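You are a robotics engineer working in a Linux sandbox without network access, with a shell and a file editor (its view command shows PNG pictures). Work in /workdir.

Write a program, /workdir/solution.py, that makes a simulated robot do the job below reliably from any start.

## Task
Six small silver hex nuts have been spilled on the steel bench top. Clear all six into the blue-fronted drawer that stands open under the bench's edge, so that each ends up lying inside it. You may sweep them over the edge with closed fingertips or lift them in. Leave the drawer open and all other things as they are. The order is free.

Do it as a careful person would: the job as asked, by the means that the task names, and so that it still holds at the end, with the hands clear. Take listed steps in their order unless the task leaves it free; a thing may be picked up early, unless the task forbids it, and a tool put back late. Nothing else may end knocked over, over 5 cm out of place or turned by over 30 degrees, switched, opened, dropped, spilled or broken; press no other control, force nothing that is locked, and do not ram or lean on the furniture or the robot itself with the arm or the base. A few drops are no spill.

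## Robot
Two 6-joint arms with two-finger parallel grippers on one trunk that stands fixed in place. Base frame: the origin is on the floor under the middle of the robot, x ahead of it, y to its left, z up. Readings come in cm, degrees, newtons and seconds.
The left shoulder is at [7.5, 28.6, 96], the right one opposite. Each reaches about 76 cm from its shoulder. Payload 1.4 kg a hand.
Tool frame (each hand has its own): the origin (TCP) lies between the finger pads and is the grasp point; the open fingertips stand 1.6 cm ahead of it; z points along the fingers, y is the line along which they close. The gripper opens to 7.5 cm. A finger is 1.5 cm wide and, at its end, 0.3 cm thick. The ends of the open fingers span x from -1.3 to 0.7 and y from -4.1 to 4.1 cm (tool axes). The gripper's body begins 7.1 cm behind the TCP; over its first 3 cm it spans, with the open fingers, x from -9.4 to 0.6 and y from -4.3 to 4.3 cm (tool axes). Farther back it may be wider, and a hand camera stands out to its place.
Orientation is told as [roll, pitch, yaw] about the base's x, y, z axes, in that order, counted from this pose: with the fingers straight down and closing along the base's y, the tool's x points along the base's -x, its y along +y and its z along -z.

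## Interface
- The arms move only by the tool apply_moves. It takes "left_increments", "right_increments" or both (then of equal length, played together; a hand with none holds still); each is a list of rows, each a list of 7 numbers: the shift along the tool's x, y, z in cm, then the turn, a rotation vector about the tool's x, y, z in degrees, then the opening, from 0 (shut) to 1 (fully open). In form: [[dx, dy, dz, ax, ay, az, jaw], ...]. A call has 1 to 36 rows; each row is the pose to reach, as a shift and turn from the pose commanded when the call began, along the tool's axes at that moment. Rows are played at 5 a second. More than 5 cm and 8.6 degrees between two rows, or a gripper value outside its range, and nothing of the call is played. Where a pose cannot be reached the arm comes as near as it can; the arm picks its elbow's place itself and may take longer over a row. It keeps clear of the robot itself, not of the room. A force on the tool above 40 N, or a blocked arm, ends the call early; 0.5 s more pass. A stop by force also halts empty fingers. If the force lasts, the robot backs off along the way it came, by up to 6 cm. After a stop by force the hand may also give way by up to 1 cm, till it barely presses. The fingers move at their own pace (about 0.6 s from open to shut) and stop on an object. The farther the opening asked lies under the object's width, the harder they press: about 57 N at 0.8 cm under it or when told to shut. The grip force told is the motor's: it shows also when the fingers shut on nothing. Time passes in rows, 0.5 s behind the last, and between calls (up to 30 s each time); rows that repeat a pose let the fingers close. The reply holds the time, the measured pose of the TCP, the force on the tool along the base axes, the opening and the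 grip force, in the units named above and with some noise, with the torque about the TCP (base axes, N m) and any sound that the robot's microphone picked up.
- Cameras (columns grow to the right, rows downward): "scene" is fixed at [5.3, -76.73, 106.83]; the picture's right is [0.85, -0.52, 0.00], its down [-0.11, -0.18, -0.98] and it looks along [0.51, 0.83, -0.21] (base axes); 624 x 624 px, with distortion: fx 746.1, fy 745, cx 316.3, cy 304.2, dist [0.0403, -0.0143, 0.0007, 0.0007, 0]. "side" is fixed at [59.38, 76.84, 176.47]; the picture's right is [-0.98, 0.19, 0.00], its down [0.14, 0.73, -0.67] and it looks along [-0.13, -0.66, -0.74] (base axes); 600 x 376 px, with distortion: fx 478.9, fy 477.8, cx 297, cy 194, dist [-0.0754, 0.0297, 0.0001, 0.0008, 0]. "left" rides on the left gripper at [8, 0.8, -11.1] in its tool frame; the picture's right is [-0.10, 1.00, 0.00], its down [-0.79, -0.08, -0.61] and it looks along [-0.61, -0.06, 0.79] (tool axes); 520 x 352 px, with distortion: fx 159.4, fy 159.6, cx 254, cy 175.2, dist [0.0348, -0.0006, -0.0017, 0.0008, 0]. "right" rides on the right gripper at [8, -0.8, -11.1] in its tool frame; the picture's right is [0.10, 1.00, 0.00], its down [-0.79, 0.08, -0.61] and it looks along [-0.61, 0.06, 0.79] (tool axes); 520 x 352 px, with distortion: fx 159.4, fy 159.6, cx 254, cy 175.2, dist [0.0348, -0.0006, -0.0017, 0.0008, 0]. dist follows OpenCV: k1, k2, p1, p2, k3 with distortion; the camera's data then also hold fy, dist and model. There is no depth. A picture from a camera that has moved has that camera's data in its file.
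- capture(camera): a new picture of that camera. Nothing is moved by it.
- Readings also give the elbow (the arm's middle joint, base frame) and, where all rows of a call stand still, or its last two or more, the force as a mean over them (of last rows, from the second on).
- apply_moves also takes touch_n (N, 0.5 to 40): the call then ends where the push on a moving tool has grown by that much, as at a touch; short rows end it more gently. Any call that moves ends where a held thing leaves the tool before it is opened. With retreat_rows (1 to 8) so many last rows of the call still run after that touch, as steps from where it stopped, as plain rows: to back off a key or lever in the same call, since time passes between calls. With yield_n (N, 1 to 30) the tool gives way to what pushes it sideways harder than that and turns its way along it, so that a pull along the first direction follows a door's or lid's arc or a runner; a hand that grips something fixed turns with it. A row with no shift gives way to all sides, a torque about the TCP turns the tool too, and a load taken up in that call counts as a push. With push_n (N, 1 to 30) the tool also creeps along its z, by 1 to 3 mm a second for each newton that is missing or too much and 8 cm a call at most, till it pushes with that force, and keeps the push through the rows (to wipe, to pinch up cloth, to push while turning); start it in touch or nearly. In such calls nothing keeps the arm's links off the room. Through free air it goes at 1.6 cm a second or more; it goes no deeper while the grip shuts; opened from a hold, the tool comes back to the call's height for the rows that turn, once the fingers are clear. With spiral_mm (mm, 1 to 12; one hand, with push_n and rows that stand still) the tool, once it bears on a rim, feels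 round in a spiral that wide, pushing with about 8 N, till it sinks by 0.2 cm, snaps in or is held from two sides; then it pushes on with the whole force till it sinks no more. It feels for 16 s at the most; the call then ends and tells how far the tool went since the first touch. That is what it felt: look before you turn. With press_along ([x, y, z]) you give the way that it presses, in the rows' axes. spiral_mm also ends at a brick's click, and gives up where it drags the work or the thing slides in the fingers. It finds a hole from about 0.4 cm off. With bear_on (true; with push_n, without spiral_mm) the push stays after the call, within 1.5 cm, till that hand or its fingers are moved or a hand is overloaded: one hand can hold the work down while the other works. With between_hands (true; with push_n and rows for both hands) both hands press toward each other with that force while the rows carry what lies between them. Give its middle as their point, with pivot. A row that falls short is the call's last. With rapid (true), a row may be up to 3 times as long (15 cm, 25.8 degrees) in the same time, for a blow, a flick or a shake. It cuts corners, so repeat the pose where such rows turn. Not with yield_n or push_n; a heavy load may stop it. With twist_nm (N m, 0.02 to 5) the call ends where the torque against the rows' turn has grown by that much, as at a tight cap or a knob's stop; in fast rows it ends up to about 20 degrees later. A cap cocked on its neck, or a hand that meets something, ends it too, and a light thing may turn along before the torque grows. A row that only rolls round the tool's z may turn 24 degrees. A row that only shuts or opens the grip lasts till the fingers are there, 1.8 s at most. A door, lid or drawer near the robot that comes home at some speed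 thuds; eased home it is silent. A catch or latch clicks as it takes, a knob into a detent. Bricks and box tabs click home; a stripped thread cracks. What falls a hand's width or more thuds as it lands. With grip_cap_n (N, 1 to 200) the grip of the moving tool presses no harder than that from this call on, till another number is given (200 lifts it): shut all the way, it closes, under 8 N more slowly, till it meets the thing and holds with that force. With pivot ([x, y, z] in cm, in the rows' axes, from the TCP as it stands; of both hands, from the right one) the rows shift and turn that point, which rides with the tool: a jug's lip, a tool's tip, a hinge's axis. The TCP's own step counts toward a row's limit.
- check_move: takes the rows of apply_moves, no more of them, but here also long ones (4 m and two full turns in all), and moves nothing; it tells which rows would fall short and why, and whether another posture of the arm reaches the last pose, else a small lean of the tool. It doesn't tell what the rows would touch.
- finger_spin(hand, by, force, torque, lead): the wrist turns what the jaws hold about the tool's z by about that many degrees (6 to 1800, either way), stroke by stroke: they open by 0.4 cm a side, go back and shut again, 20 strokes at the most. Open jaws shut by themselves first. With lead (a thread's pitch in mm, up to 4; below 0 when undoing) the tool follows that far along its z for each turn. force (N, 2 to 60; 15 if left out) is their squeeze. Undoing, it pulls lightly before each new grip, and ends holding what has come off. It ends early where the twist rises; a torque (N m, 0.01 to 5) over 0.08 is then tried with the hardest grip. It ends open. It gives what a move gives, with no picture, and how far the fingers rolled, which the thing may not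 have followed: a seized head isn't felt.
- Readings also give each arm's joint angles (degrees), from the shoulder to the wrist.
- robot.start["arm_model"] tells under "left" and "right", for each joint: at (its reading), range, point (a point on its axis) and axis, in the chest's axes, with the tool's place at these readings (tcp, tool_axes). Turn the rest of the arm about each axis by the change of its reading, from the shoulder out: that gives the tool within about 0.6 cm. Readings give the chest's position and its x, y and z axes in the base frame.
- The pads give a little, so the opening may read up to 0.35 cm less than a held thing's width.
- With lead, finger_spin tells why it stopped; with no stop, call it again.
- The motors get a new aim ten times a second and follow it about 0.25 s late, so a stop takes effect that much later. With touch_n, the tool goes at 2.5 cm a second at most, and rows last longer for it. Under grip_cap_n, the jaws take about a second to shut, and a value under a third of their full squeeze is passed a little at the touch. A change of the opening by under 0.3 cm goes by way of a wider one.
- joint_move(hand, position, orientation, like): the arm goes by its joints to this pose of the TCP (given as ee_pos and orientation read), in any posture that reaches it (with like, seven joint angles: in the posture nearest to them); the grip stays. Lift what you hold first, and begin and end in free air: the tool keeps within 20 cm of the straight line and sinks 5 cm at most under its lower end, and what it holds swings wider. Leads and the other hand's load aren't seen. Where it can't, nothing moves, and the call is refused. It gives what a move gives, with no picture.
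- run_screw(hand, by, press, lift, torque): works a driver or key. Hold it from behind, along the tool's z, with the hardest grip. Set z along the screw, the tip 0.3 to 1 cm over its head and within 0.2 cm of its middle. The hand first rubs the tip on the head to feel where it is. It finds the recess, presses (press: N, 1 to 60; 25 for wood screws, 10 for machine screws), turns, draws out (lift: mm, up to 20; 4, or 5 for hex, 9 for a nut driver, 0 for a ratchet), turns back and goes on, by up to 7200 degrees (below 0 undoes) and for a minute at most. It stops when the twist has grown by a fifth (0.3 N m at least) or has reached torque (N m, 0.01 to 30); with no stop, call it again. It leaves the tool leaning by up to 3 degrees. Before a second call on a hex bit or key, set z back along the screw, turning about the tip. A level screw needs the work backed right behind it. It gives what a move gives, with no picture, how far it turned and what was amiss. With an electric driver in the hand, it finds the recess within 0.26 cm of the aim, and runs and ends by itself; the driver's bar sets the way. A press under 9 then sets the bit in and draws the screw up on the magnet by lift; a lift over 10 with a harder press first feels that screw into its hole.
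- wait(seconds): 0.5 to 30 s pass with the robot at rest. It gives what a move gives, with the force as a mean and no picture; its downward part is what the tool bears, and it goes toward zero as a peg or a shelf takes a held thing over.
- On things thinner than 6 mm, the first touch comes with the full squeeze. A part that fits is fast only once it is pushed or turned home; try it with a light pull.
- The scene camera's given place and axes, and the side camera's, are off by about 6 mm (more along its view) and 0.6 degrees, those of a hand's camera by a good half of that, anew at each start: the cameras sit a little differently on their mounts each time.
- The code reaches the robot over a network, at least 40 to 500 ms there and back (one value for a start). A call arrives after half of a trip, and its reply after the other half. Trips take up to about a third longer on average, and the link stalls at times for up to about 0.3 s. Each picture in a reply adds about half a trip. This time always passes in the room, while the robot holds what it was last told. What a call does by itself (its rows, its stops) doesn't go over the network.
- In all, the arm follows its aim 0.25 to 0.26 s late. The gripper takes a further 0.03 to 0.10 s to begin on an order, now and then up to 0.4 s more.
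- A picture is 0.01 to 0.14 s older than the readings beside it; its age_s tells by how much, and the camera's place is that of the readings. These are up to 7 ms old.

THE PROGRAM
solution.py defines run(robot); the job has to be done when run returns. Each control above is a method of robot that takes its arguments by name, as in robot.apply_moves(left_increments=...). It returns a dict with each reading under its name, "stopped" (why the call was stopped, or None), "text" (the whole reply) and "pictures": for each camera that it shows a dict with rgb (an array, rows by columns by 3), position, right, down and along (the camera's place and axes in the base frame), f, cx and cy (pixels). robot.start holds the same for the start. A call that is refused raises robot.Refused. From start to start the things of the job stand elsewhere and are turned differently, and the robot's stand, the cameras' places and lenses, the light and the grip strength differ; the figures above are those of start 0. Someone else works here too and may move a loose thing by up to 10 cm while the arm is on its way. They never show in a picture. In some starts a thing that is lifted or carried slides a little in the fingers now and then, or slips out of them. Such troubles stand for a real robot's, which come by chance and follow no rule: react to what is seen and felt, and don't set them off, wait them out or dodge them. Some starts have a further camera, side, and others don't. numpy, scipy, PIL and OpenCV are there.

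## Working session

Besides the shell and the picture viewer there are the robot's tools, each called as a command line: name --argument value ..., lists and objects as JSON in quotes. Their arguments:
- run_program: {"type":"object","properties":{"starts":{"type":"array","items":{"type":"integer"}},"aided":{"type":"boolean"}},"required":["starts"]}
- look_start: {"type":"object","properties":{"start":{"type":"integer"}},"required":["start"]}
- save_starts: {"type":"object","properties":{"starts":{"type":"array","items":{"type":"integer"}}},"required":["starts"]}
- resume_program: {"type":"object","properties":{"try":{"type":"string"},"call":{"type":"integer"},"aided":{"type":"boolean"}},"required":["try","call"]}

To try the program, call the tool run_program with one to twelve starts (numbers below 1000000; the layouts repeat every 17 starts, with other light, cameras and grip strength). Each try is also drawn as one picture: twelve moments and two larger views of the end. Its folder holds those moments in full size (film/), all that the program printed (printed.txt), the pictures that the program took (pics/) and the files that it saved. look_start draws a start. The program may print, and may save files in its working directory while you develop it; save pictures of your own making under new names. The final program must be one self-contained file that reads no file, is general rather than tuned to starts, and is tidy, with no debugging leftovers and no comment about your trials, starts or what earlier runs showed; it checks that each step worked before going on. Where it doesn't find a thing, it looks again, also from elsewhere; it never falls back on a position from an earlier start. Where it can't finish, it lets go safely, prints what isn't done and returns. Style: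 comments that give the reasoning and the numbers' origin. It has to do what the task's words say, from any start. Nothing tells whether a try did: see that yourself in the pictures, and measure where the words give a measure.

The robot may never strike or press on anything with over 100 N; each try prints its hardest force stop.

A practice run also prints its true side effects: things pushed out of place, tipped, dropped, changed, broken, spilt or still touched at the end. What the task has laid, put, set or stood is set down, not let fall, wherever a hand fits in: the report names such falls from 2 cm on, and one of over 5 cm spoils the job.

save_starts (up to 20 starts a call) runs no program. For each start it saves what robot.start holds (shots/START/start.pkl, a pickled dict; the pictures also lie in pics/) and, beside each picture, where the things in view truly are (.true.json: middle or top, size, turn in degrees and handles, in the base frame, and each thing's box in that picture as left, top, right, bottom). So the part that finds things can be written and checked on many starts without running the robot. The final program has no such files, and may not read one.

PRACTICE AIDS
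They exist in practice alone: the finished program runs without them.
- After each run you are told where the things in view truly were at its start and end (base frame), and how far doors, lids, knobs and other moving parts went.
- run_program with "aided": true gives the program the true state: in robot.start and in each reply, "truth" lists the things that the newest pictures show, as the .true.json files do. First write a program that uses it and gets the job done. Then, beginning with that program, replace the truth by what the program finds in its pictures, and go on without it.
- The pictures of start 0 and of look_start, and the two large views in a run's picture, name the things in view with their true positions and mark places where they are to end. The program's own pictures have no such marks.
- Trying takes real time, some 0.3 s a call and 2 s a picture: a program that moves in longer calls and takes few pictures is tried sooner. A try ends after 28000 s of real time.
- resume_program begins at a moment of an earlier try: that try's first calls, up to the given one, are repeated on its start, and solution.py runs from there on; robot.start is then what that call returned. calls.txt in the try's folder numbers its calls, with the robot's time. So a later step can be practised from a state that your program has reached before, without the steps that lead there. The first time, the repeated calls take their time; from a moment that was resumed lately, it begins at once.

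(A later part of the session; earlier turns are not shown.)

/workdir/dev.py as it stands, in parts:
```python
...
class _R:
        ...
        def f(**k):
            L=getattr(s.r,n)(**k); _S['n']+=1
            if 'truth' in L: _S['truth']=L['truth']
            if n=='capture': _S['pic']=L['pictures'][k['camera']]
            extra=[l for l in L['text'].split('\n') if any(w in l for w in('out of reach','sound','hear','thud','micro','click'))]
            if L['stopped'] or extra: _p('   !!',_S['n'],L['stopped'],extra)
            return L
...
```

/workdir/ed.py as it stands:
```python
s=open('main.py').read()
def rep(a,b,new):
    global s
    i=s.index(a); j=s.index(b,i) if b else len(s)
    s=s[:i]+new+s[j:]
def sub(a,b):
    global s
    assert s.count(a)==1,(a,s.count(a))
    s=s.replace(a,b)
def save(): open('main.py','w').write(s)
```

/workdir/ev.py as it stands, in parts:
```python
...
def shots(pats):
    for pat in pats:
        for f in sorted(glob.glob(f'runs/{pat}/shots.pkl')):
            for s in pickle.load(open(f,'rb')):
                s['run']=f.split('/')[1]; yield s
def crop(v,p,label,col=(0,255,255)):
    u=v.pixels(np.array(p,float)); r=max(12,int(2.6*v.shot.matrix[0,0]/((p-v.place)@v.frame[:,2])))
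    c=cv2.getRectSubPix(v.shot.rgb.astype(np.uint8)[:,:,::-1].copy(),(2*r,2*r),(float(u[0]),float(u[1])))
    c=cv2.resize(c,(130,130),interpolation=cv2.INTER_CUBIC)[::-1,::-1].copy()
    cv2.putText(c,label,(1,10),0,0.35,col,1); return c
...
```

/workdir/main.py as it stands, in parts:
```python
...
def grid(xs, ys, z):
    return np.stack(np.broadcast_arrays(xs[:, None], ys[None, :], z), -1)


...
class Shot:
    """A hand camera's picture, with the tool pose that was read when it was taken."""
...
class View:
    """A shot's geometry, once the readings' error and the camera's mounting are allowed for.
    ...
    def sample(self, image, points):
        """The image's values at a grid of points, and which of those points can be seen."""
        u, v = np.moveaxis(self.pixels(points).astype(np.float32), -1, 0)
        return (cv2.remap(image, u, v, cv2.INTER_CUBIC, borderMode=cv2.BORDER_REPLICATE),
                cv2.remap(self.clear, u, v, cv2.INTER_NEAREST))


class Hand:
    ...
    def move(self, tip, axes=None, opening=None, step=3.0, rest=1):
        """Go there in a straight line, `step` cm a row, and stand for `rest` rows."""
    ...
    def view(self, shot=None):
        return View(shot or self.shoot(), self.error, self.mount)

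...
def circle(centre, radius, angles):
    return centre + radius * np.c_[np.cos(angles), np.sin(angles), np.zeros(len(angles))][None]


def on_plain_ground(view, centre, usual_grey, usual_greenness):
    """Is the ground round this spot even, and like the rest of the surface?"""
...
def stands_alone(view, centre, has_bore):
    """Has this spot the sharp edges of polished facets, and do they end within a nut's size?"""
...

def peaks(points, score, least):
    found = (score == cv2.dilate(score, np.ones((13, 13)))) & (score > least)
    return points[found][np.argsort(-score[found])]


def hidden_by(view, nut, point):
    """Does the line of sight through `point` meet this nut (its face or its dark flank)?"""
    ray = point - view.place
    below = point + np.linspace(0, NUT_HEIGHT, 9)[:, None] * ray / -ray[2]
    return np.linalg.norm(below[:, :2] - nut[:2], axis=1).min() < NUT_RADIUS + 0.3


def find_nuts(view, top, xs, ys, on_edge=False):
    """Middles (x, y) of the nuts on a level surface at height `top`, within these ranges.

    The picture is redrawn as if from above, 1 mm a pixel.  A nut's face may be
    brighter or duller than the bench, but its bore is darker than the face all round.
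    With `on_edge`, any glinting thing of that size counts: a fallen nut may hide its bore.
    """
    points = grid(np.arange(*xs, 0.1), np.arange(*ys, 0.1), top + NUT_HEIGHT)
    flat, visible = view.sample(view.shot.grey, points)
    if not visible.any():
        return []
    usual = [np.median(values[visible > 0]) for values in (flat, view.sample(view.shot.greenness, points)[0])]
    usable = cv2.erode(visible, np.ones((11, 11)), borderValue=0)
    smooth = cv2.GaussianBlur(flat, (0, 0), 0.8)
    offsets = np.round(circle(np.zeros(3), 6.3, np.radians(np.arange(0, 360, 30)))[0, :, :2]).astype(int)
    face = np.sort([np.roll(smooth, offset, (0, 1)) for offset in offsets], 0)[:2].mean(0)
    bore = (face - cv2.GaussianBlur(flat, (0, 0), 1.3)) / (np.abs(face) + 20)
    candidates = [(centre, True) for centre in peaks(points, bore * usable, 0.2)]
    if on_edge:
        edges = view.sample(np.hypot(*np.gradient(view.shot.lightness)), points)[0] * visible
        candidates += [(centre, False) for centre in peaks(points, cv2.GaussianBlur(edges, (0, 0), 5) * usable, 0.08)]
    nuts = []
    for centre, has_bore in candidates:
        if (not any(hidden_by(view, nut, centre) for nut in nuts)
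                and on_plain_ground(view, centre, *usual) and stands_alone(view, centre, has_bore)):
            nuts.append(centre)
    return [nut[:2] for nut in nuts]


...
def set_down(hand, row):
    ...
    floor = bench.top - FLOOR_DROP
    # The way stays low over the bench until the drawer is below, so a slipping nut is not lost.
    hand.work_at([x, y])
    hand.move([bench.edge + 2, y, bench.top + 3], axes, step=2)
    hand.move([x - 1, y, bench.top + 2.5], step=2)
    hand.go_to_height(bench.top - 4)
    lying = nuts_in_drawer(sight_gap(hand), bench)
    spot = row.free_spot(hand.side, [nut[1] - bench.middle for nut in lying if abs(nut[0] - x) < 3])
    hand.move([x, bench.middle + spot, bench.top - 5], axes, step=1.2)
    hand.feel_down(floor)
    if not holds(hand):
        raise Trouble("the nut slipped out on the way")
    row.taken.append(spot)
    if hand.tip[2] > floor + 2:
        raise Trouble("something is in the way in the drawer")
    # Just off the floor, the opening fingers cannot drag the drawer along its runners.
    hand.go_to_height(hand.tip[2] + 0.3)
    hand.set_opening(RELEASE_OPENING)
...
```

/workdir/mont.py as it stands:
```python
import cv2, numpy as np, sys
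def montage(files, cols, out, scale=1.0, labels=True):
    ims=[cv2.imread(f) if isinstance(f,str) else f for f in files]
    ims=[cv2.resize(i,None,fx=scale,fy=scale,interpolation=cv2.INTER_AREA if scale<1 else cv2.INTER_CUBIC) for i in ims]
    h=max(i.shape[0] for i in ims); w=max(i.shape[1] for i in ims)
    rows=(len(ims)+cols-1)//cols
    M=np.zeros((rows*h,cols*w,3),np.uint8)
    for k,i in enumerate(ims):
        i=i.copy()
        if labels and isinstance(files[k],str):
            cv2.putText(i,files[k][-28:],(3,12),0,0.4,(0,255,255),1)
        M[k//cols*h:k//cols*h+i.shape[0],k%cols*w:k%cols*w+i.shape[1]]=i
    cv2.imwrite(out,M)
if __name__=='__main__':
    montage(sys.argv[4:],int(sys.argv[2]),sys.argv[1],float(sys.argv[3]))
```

```bash
cd /workdir && cat ev.py why.py lib.py; python3 ev.py '012*'
```

```text
import pickle,sys,glob,numpy as np,cv2,importlib
from mont import montage
import main as M
np.set_printoptions(precision=2,suppress=True,linewidth=200)
def shots(pats):
    for pat in pats:
        for f in sorted(glob.glob(f'runs/{pat}/shots.pkl')):
            for s in pickle.load(open(f,'rb')):
                s['run']=f.split('/')[1]; yield s
def crop(v,p,label,col=(0,255,255)):
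    u=v.pixels(np.array(p,float)); r=max(12,int(2.6*v.shot.matrix[0,0]/((p-v.place)@v.frame[:,2])))
    c=cv2.getRectSubPix(v.shot.rgb.astype(np.uint8)[:,:,::-1].copy(),(2*r,2*r),(float(u[0]),float(u[1])))
    c=cv2.resize(c,(130,130),interpolation=cv2.INTER_CUBIC)[::-1,::-1].copy()
    cv2.putText(c,label,(1,10),0,0.35,col,1); return c
def bench_shots(pats):
    for s in shots(pats):
        if not s['finds'] or s['finds'][0]['top']<75 or not s['truth']: continue
        sh=M.Shot(s['pic'],s['tcp'],s['axes'],s['width']); v=M.View(sh,s['error'],s['mount'])
        if v.place[2]-s['finds'][0]['top']<5.5: continue
        T=np.array([t['centre'] for t in s['truth'] if t['name']=='nut' and t['centre'][2]>80]).reshape(-1,3)
        f=s['finds'][0]; f['xs']=(f['xs'][0],min(f['xs'][1],s['bench']['edge']+33))
        yield s,v,s['finds'][0],T
if __name__=='__main__':
    fp=[];miss=[];n=0;tp=0
    for s,v,f,T in bench_shots(sys.argv[1:]):
        N=np.array(M.find_nuts(v,f['top'],f['xs'],f['ys'],'E' in sys.argv)).reshape(-1,2); n+=1
        tag=f"{s['run'][1:3]}/{s['run'][9:]}:{s['n']} {[w for w in s['who'] if w in('survey','approach','straddle','pick')][0][:3]}"
        used=set()
        for t in T:
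            d=np.linalg.norm(N-t[:2],axis=1) if len(N) else np.array([9])
            if d.min()<4.0: used.add(d.argmin()); tp+=1
            elif f['xs'][0]+2.5<t[0]<f['xs'][1]-2.5 and f['ys'][0]+2.5<t[1]<f['ys'][1]-2.5 and v.sample(v.shot.grey,M.circle(np.r_[t[:2],f['top']+.8],2,np.arange(0,6.3,.3)))[1].all(): miss.append(crop(v,np.r_[t[:2],f['top']+.8],tag))
        for k,p in enumerate(N):
            if k not in used: fp.append(crop(v,np.r_[p,f['top']+.8],tag,(0,0,255)))
    print(n,'shots tp',tp,'fp',len(fp),'miss',len(miss))
    if fp+miss: montage((fp[:48]+miss[:36]),12,'v/a.png')
from ev import *
def why(s,v,f,near):
    top=f['top']; points=M.grid(np.arange(*f['xs'],.1),np.arange(*f['ys'],.1),top+.8)
    flat,vis=v.sample(v.shot.grey,points); g=np.median(v.sample(v.shot.greenness,points)[0][vis>0])
    sm=cv2.GaussianBlur(flat,(0,0),.8); off=np.round(M.circle(np.zeros(3),6.3,np.radians(np.arange(0,360,30)))[0,:,:2]).astype(int)
    face=np.sort([np.roll(sm,o,(0,1)) for o in off],0)[:2].mean(0); bore=(face-cv2.GaussianBlur(flat,(0,0),1.3))/(abs(face)+20)
    bore*=(np.linalg.norm(points[...,:2]-near,axis=-1)<2.2)*cv2.erode(vis,np.ones((11,11)))
    k=np.unravel_index(bore.argmax(),bore.shape); c=points[k]
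    print(s['run'],s['n'],c,'bore %.2f'%bore[k],M.on_plain_ground(v,c,g),M.stands_alone(v,c,True),'elev %.0f'%np.degrees(np.arcsin((v.place-c)[2]/np.linalg.norm(v.place-c))),len(f['nuts']))
    return [crop(v,c,str(s['n'])),cv2.resize(cv2.cvtColor(cv2.getRectSubPix(flat.clip(0,255).astype(np.uint8),(52,52),(float(k[1]),float(k[0]))),8)[::-1,::-1],(130,130))]
if __name__=='__main__':
    ims=[]
    for s,v,f,T in bench_shots([sys.argv[1]]):
        if int(sys.argv[2])<=s['n']<=int(sys.argv[3]) and 'survey' not in s['who']: ims+=why(s,v,f,np.array([float(a) for a in sys.argv[4:6]]))
    montage(ims,8,'v/a.png',1.3)
import pickle, json, glob, sys, numpy as np, cv2
from scipy.spatial.transform import Rotation as Rot
from scipy.optimize import least_squares
np.set_printoptions(precision=2,suppress=True,linewidth=160)
def load(s): return pickle.load(open(f'shots/{s}/start.pkl','rb'))
def truth(s,c): return json.load(open(f'shots/{s}/pics/000_{c}.true.json'))['things']
def K(p): return np.array([[p['f'],0,p['cx']],[0,p.get('fy',p['f']),p['cy']],[0,0,1.]])
def Rc(p): return np.array([p['right'],p['down'],p['along']],float).T
def proj(p,X,R=None,t=None):
    R=Rc(p) if R is None else R; t=np.array(p['position']) if t is None else t
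    Y=(np.atleast_2d(X)-t)@R
    u,_=cv2.projectPoints(Y.astype(float),np.zeros(3),np.zeros(3),K(p),np.array(p.get('dist',[0]*5),float))
    return u[:,0]
def ray(p,uv,R=None):
    R=Rc(p) if R is None else R
    n=cv2.undistortPoints(np.array(uv,float).reshape(-1,1,2),K(p),np.array(p.get('dist',[0]*5),float))[:,0]
    return np.c_[n,np.ones(len(n))]@R.T
def onz(p,uv,z,R=None,t=None):
    t=np.array(p['position']) if t is None else t
    d=ray(p,uv,R); return t+d*((z-t[2])/d[:,2])[:,None]
def corners(t):
    s=np.array(t['size'])/2; R=Rot.from_euler('z',t['yaw'],degrees=True).as_matrix()
    c=np.array([[a,b,d] for a in(-1,1) for b in(-1,1) for d in(-1,1)])*s
    return c@R.T+t['centre']
43 shots tp 19 fp 6 miss 8
```

```bash
cd /workdir && cat > cand.py <<'E'
# all bore candidates with score, verdicts; montage of rejected strong ones
from ev import *
def cands(v,f):
    top=f['top']; points=M.grid(np.arange(*f['xs'],.1),np.arange(*f['ys'],.1),top+.8)
    flat,vis=v.sample(v.shot.grey,points)
    if not vis.any(): return []
    usual=[np.median(x[vis>0]) for x in (flat,v.sample(v.shot.greenness,points)[0])]
    sm=cv2.GaussianBlur(flat,(0,0),.8); off=np.round(M.circle(np.zeros(3),6.3,np.radians(np.arange(0,360,30)))[0,:,:2]).astype(int)
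    face=np.sort([np.roll(sm,o,(0,1)) for o in off],0)[:2].mean(0); bore=(face-cv2.GaussianBlur(flat,(0,0),1.3))/(abs(face)+20)
    bore*=cv2.erode(vis,np.ones((11,11)),borderValue=0)
    found=(bore==cv2.dilate(bore,np.ones((13,13))))&(bore>.2)
    return [(c,b,M.on_plain_ground(v,c,*usual),M.stands_alone(v,c,True)) for c,b in zip(points[found],bore[found])]
if __name__=='__main__':
    acc=[];rej=[]
    for s in shots(sys.argv[1:]):
        if not s['finds']: continue
        sh=M.Shot(s['pic'],s['tcp'],s['axes'],s['width']); f=s['finds'][0]; v=M.View(sh,s['error'],s['mount']); v.place,v.frame=f['place'],f['frame']
        for c,b,g,a in cands(v,f):
            if g and a: acc.append(b)
            else: rej.append((b,crop(v,c,f"{s['run'][1:3]}/{s['run'][9:]}:{s['n']} {b:.2f} {int(g)}{int(a)}")))
    print(np.percentile(acc,[0,1,5,25,50,95]),len(acc),len(rej)); rej.sort(key=lambda r:-r[0])
    montage([r[1] for r in rej[:84]],12,'v/a.png')
E
python3 cand.py '012*' '009*'
```

```text
[0.2  0.21 0.22 0.34 0.6  0.72] 689 130
```

View /workdir/v/a.png

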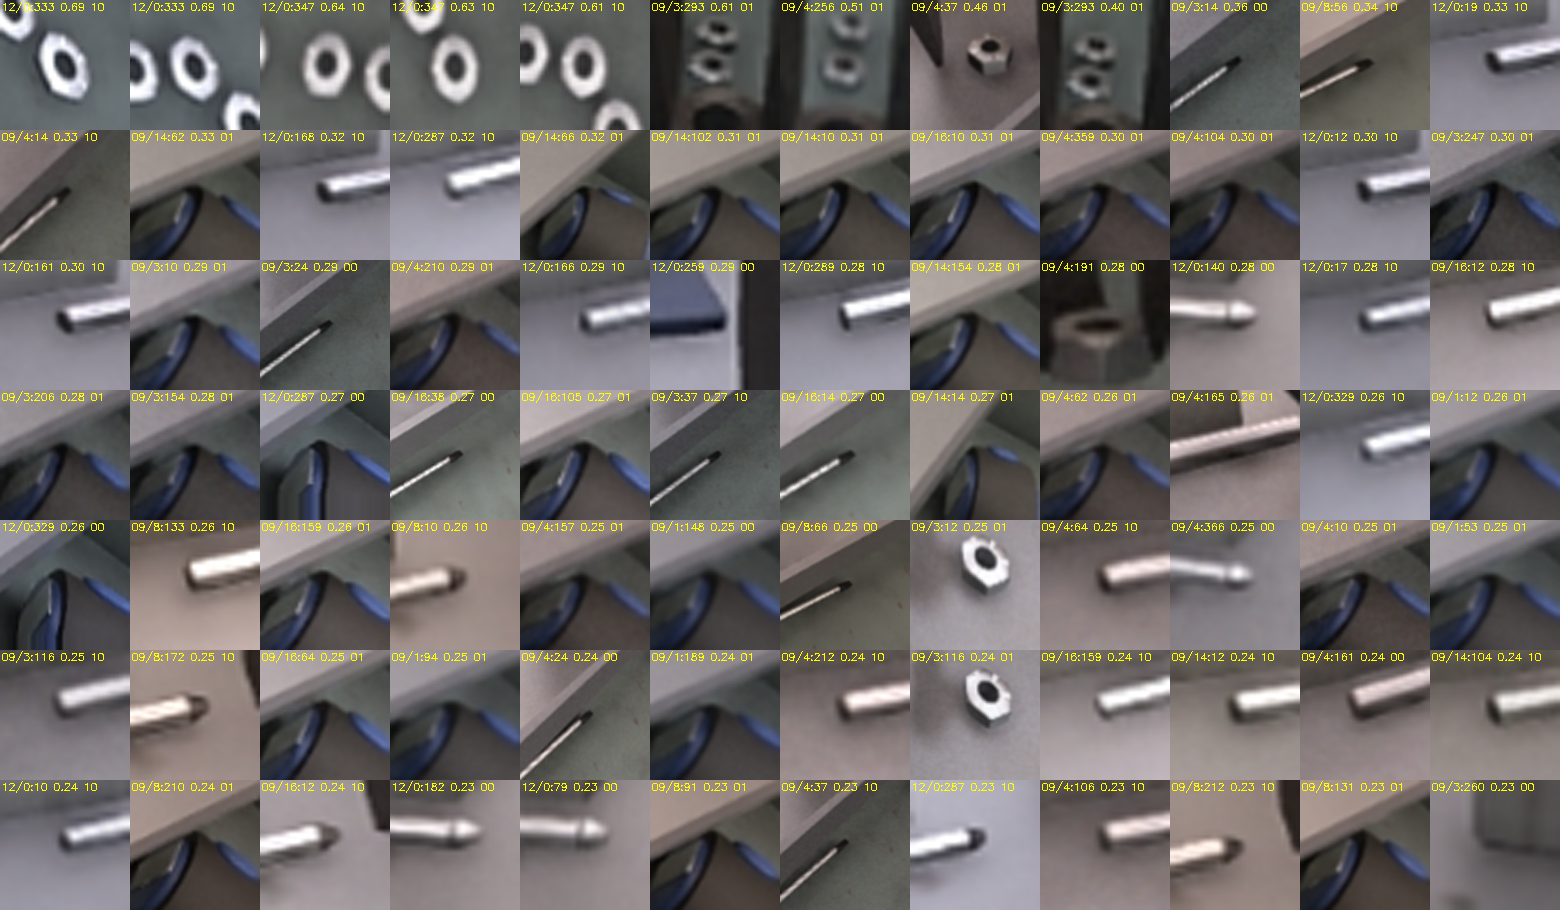

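```bash
cd /workdir && cat > e.py <<'E'
from ed import *
rep('def peaks(','def hidden_by','''def peaks(points, score, least):
    """The points where the score peaks above `least`, each with its score, the highest first."""
    found = (score == cv2.dilate(score, np.ones((13, 13)))) & (score > least)
    return sorted(zip(points[found], score[found]), key=lambda peak: -peak[1])


''')
rep('    candidates = [(centre, True)','    return [nut[:2] for nut in nuts]','''    # A rod's dark end can score up to 0.36; a plainer bore is a nut's, even with others close by.
    candidates = [centre for centre, score in peaks(points, bore * usable, 0.2)
                  if score > 0.45 or stands_alone(view, centre, has_bore=True)]
    if on_edge:
        edges = view.sample(np.hypot(*np.gradient(view.shot.lightness)), points)[0] * visible
        candidates += [centre for centre, _ in peaks(points, cv2.GaussianBlur(edges, (0, 0), 5) * usable, 0.08)
                       if stands_alone(view, centre, has_bore=False)]
    nuts = []
    for centre in candidates:
        if on_plain_ground(view, centre, *usual) and not any(hidden_by(view, nut, centre) for nut in nuts):
            nuts.append(centre)
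''')
sub('''    hand.move([x, bench.middle + spot, bench.top - 5], axes, step=1.2)
''','''    drift = (hand.tip - hand.aim) * [1, 1, 0]     # the arm will sink on as far off its aim as it is now
    hand.move([x, bench.middle + spot, bench.top - 5] - drift, axes, step=1.2)
''')
save()
E
python3 e.py && python3 ev.py '009*' && cat main.py dev.py > solution.py && python3 -c "import solution"
```

```text
198 shots tp 338 fp 1 miss 0
```

run_program --starts '[102,104,107,108,109,111]'

```text
start 102: the program ran to its end; ended at 439 s after 350 calls; force stops 0; side effects: none; picture: runs/013_start102/film.png
truly, at the start (base frame, cm): nut middle [64.1, -14.6, 82.4], turned 67.0 degrees; nut middle [63.3, -26.8, 82.4], turned 128.0 degrees; nut middle [53.4, -16.4, 82.4], turned 39.0 degrees; nut middle [56.7, -9.6, 82.4], turned -60.0 degrees; nut middle [47.2, 5.3, 82.4], turned 145.0 degrees; nut middle [51.7, 9.6, 82.4], turned 152.0 degrees; tape measure middle [38.0, -19.0, 69.7], turned -70.0 degrees; left bench drawer middle [40.6, -5.0, 70.0], slid to 16.0 (shut 0.0, open 38.0); flat screwdriver middle [44.0, 7.0, 67.9], turned -93.0 degrees; locating pin middle [70.4, -2.5, 82.6], turned -176.0 degrees
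truly, at the end (base frame, cm): nut middle [35.8, -2.4, 66.8], turned 148.0 degrees; nut middle [35.6, -5.9, 66.8], turned -150.0 degrees; nut middle [35.7, -12.6, 66.8], turned 102.0 degrees; nut middle [35.7, -8.8, 66.8], turned 8.0 degrees; nut middle [35.6, 7.3, 66.8], turned 90.0 degrees; nut middle [35.4, 4.4, 66.8], turned 91.0 degrees; tape measure middle [38.0, -19.0, 69.7], turned -70.0 degrees; left bench drawer middle [40.6, -5.0, 70.0], slid to 16.0 (shut 0.0, open 38.0); flat screwdriver middle [44.0, 7.0, 67.9], turned -93.0 degrees
truly, parts that move: left bench drawer slides from 0 (shut) to 380 (open) mm: 160 at the start, 159.9 to 160.1 on the way, 160 at the end; cradle lock lever turns from 0 (shut) to 80 (open) degrees: 0 at the start, 0 to 0 on the way, 0 at the end
Done: 6 nuts were set down in the drawer, and 6 are seen in it.

start 104: the program ran to its end; ended at 362 s after 284 calls; force stops 0; side effects: none; picture: runs/013_start104/film.png
truly, at the start (base frame, cm): nut middle [46.2, 6.4, 82.4], turned -4.0 degrees; left bench drawer top [45.0, 5.0, 66.4], turned -90.0 degrees; nut middle [53.7, -10.7, 82.4], turned -7.0 degrees; nut middle [45.7, 17.5, 82.4], turned 36.0 degrees; nut middle [45.9, -5.3, 82.4], turned -135.0 degrees; nut middle [50.9, 7.1, 82.4], turned 136.0 degrees; nut middle [57.9, 8.1, 82.4], turned 150.0 degrees; tape measure middle [33.0, -9.0, 69.7], turned -70.0 degrees; left bench drawer middle [35.6, 5.0, 70.0], slid to 16.0 (shut 0.0, open 38.0); flat screwdriver middle [39.0, 17.0, 67.9], turned -93.0 degrees; socket middle [44.0, -7.0, 67.8], turned -90.0 degrees; pliers middle [47.3, 16.8, 67.2], turned -85.0 degrees; locating pin middle [65.4, 7.5, 82.6], turned -176.0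 degrees; locating pin middle [71.0, 15.4, 86.8], turned -90.0 degrees; locating pin middle [71.0, 19.1, 86.8], turned -90.0 degrees; locating pin middle [71.0, 11.6, 86.8], turned -90.0 degrees
truly, at the end (base frame, cm): nut middle [30.3, 13.3, 66.8], turned -66.0 degrees; left bench drawer top [45.0, 5.0, 66.4], turned -90.0 degrees; nut middle [30.4, 1.3, 66.8], turned 62.0 degrees; nut middle [30.3, 16.8, 66.8], turned -31.0 degrees; nut middle [30.5, -1.8, 66.8], turned -106.0 degrees; nut middle [30.2, 10.4, 66.8], turned 91.0 degrees; nut middle [30.4, 7.0, 66.8], turned 92.0 degrees; flat screwdriver middle [39.0, 17.0, 67.9], turned -93.0 degrees; tape measure middle [32.9, -9.0, 69.7], turned -70.0 degrees; pliers middle [47.2, 16.8, 67.2], turned -85.0 degrees; left bench drawer middle [35.5, 5.0, 70.0], slid to 16.04 (shut 0.0, open 38.0); socket middle [44.0, -7.0, 67.8], turned -90.0 degrees
truly, parts that move: left bench drawer slides from 0 (shut) to 380 (open) mm: 160 at the start, 159.9 to 160.4 on the way, 160.4 at the end
Done: 6 nuts were set down in the drawer, and 6 are seen in it.

start 107: the program ran to its end; ended at 464 s after 320 calls; force stops 0; side effects: none; picture: runs/013_start107/film.png
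truly, at the start (base frame, cm): nut middle [51.6, -24.0, 82.4], turned -95.0 degrees; nut middle [53.3, -10.3, 82.4], turned 75.0 degrees; nut middle [42.1, 2.2, 82.4], turned 27.0 degrees; nut middle [60.1, 7.3, 82.4], turned -117.0 degrees; nut middle [48.0, 6.8, 82.4], turned 1.0 degrees; nut middle [53.6, 13.3, 82.4], turned -159.0 degrees; left bench drawer middle [40.6, -5.0, 70.0], slid to 16.0 (shut 0.0, open 38.0); flat screwdriver middle [44.0, 7.0, 67.9], turned -93.0 degrees; tape measure middle [38.0, -19.0, 69.7], turned -70.0 degrees
truly, at the end (base frame, cm): nut middle [35.4, -12.3, 66.8], turned -27.0 degrees; nut middle [35.6, -8.5, 66.8], turned 149.0 degrees; nut middle [35.4, 7.3, 66.8], turned -30.0 degrees; nut middle [35.4, -2.0, 66.8], turned 177.0 degrees; nut middle [35.4, 4.0, 66.8], turned -60.0 degrees; nut middle [35.5, 0.8, 66.8], turned 132.0 degrees; tape measure middle [37.9, -19.0, 69.7], turned -70.0 degrees; socket middle [48.9, -17.0, 67.8], turned -90.0 degrees; left bench drawer middle [40.5, -5.0, 70.0], slid to 16.05 (shut 0.0, open 38.0); flat screwdriver middle [43.9, 7.0, 67.9], turned -93.0 degrees
truly, parts that move: left bench drawer slides from 0 (shut) to 380 (open) mm: 160 at the start, 159.9 to 160.5 on the way, 160.5 at the end
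Done: 6 nuts were set down in the drawer, and 6 are seen in it.

start 108: the program ran to its end; ended at 399 s after 300 calls; force stops 0; side effects: none; picture: runs/013_start108/film.png
truly, at the start (base frame, cm): nut middle [54.0, -15.4, 82.4], turned 50.0 degrees; nut middle [56.3, -6.3, 82.4], turned 141.0 degrees; nut middle [53.9, 4.1, 82.4], turned -106.0 degrees; nut middle [57.1, -2.5, 82.4], turned -32.0 degrees; nut middle [53.0, 8.7, 82.4], turned -47.0 degrees; nut middle [54.8, 14.9, 82.4], turned -112.0 degrees; left bench drawer middle [35.6, 0.0, 70.0], slid to 16.0 (shut 0.0, open 38.0); flat screwdriver middle [39.0, 12.0, 67.9], turned -93.0 degrees; locating pin middle [65.4, 2.5, 82.6], turned -176.0 degrees; tape measure middle [33.0, -14.0, 69.7], turned -70.0 degrees; locating pin middle [71.0, 10.4, 86.8], turned -90.0 degrees; locating pin middle [71.0, 14.1, 86.8], turned -90.0 degrees; locating pin middle [71.0, 6.6, 86.8], turned -90.0 degrees; pin block middle [71.0, 8.5, 83.7], turned -90.0 degrees
truly, at the end (base frame, cm): nut middle [30.4, -7.1, 66.8], turned 124.0 degrees; nut middle [30.4, -3.9, 66.8], turned -152.0 degrees; nut middle [30.4, 9.7, 66.8], turned -145.0 degrees; nut middle [30.2, -0.7, 66.8], turned 27.0 degrees; nut middle [30.4, 12.3, 66.8], turned -103.0 degrees; nut middle [30.3, 5.5, 66.8], turned 173.0 degrees; tape measure middle [32.9, -14.0, 69.7], turned -70.0 degrees; flat screwdriver middle [39.0, 12.0, 67.9], turned -93.0 degrees
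truly, parts that move: left bench drawer slides from 0 (shut) to 380 (open) mm: 160 at the start, 160 to 160.3 on the way, 160.3 at the end
Done: 6 nuts were set down in the drawer, and 6 are seen in it.

start 109: the program ran to its end; ended at 404 s after 296 calls; force stops 0; side effects: none; picture: runs/013_start109/film.png
truly, at the start (base frame, cm): nut middle [48.4, 0.1, 82.4], turned 171.0 degrees; nut middle [48.3, -13.4, 82.4], turned 17.0 degrees; nut middle [56.5, -3.8, 82.4], turned 174.0 degrees; nut middle [41.6, -11.0, 82.4], turned -74.0 degrees; nut middle [50.7, -9.3, 82.4], turned 39.0 degrees; nut middle [49.7, 7.7, 82.4], turned -120.0 degrees; tape measure middle [33.0, -19.0, 69.7], turned -70.0 degrees; flat screwdriver middle [39.0, 7.0, 67.9], turned -93.0 degrees; left bench drawer middle [35.6, -5.0, 70.0], slid to 16.0 (shut 0.0, open 38.0); locating pin middle [65.4, -2.5, 82.6], turned -176.0 degrees; engine block middle [73.0, -26.0, 89.0], turned -86.0 degrees; locating pin middle [71.0, 9.1, 86.8], turned -90.0 degrees; locating pin middle [71.0, 5.4, 86.8], turned -90.0 degrees; locating pin middle [71.0, 1.6, 86.8], turned -90.0 degrees; pin block middle [71.0, 3.5, 83.7], turned -90.0 degrees
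truly, at the end (base frame, cm): nut middle [30.4, 7.7, 66.8], turned 116.0 degrees; nut middle [30.4, -8.7, 66.8], turned 89.0 degrees; nut middle [30.4, -2.2, 66.8], turned -126.0 degrees; nut middle [30.4, -12.0, 66.8], turned -12.0 degrees; nut middle [30.6, -5.0, 66.8], turned 88.0 degrees; nut middle [30.4, 4.5, 66.8], turned 176.0 degrees; tape measure middle [32.9, -19.0, 69.7], turned -70.0 degrees; left bench drawer middle [35.5, -5.0, 70.0], slid to 16.04 (shut 0.0, open 38.0); flat screwdriver middle [39.0, 7.0, 67.9], turned -93.0 degrees
truly, parts that move: left bench drawer slides from 0 (shut) to 380 (open) mm: 160 at the start, 159.9 to 160.4 on the way, 160.4 at the end
Done: 6 nuts were set down in the drawer, and 6 are seen in it.

start 111: the program ran to its end; ended at 488 s after 298 calls; force stops 0; side effects: none; picture: runs/013_start111/film.png
truly, at the start (base frame, cm): nut middle [43.5, 0.2, 82.4], turned -82.0 degrees; nut middle [57.5, -18.4, 82.4], turned 123.0 degrees; nut middle [50.6, -0.8, 82.4], turned -126.0 degrees; nut middle [57.2, -8.3, 82.4], turned -113.0 degrees; nut middle [49.8, 21.4, 82.4], turned 19.0 degrees; nut middle [49.1, 6.8, 82.4], turned -118.0 degrees; tape measure middle [33.0, -14.0, 69.7], turned -70.0 degrees; left bench drawer middle [35.6, 0.0, 70.0], slid to 16.0 (shut 0.0, open 38.0); flat screwdriver middle [39.0, 12.0, 67.9], turned -93.0 degrees; locating pin middle [65.4, 2.5, 82.6], turned -176.0 degrees; locating pin middle [71.0, 14.1, 86.8], turned -90.0 degrees; locating pin middle [71.0, 10.4, 86.8], turned -90.0 degrees; locating pin middle [71.0, 6.6, 86.8], turned -90.0 degrees; pin block middle [71.0, 8.5, 83.7], turned -90.0 degrees; engine block middle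 [73.0, -21.0, 89.0], turned -86.0 degrees
truly, at the end (base frame, cm): nut middle [30.4, 12.8, 66.8], turned -152.0 degrees; nut middle [30.6, -4.0, 66.8], turned -151.0 degrees; nut middle [30.7, 3.1, 66.8], turned 180.0 degrees; nut middle [30.6, -7.8, 66.8], turned -30.0 degrees; nut middle [30.6, 6.1, 66.8], turned -61.0 degrees; nut middle [30.5, 9.4, 66.8], turned 180.0 degrees; tape measure middle [32.9, -14.0, 69.7], turned -70.0 degrees; flat screwdriver middle [39.0, 12.0, 67.9], turned -93.0 degrees
truly, parts that move: left bench drawer slides from 0 (shut) to 380 (open) mm: 160 at the start, 159.9 to 160.3 on the way, 160.3 at the end
Done: 6 nuts were set down in the drawer, and 6 are seen in it.
```

```bash
cd /workdir; cat > st.py <<'E'
import sys,re,glob,numpy as np
for pat in sys.argv[1:]:
  for f in sorted(glob.glob(f'runs/{pat}/dev.txt')):
    T=open(f).read().split('\n'); out=[]; n=0; mx=0
    for l in T:
        if l.startswith('FELT') and 'rel top -1' not in l.replace('rel top -1.','x'): n+=1
        if l.startswith('NEAR'): tilt=l.split()[-1]
        if l.startswith('PICKED'): out.append(f"{l.split()[2][0]}{n}/t{tilt}/w{l.split()[4]}"); n=0
        if 'TROUBLE' in l or '!!' in l or 'MOUNT None' in l: out.append('\n     <'+l.strip()[:150]+'>')
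        if l.startswith('COUNT'): out.append('C'+l.split()[-1])
        if l.startswith('   mv'):
            x=[float(x) for x in re.findall(r'-?\d+\.?\d*',l)]; mx=max(mx,np.linalg.norm(x[8:11]))
    print(f[5:-8],'F%.0f'%mx,*out)
E
python3 st.py '013*'
```

```text
013_start102 F13 l2/t16/w1.53 l2/t22/w1.51 C2 r2/t20/w1.56 r2/t28/w1.74 r2/t36/w1.51 r2/t40/w1.51 C6
013_start104 F16 
     <MOUNT None> l1/t16/w1.51 l1/t16/w1.73 l2/t18/w1.55 l1/t30/w1.51 C4 
     <MOUNT None> r1/t16/w1.69 r1/t20/w1.73 C6
013_start107 F12 l2/t16/w1.51 l1/t16/w1.75 l2/t20/w1.71 l2/t38/w1.73 C4 r2/t16/w1.51 r1/t22/w1.51 C6
013_start108 F13 l1/t20/w1.68 l1/t26/w1.51 l1/t17/w1.73 C3 r2/t18/w1.73 r2/t30/w1.51 r1/t34/w1.53 C6
013_start109 F13 l2/t22/w1.74 l2/t18/w1.74 C2 r1/t16/w1.71 r1/t16/w1.51 r1/t15/w1.62 r1/t32/w1.74 C6
013_start111 F14 l1/t16/w1.54 l2/t16/w1.75 l1/t16/w1.75 l1/t26/w1.75 C4 r2/t30/w1.5 r1/t26/w1.5 C6
```

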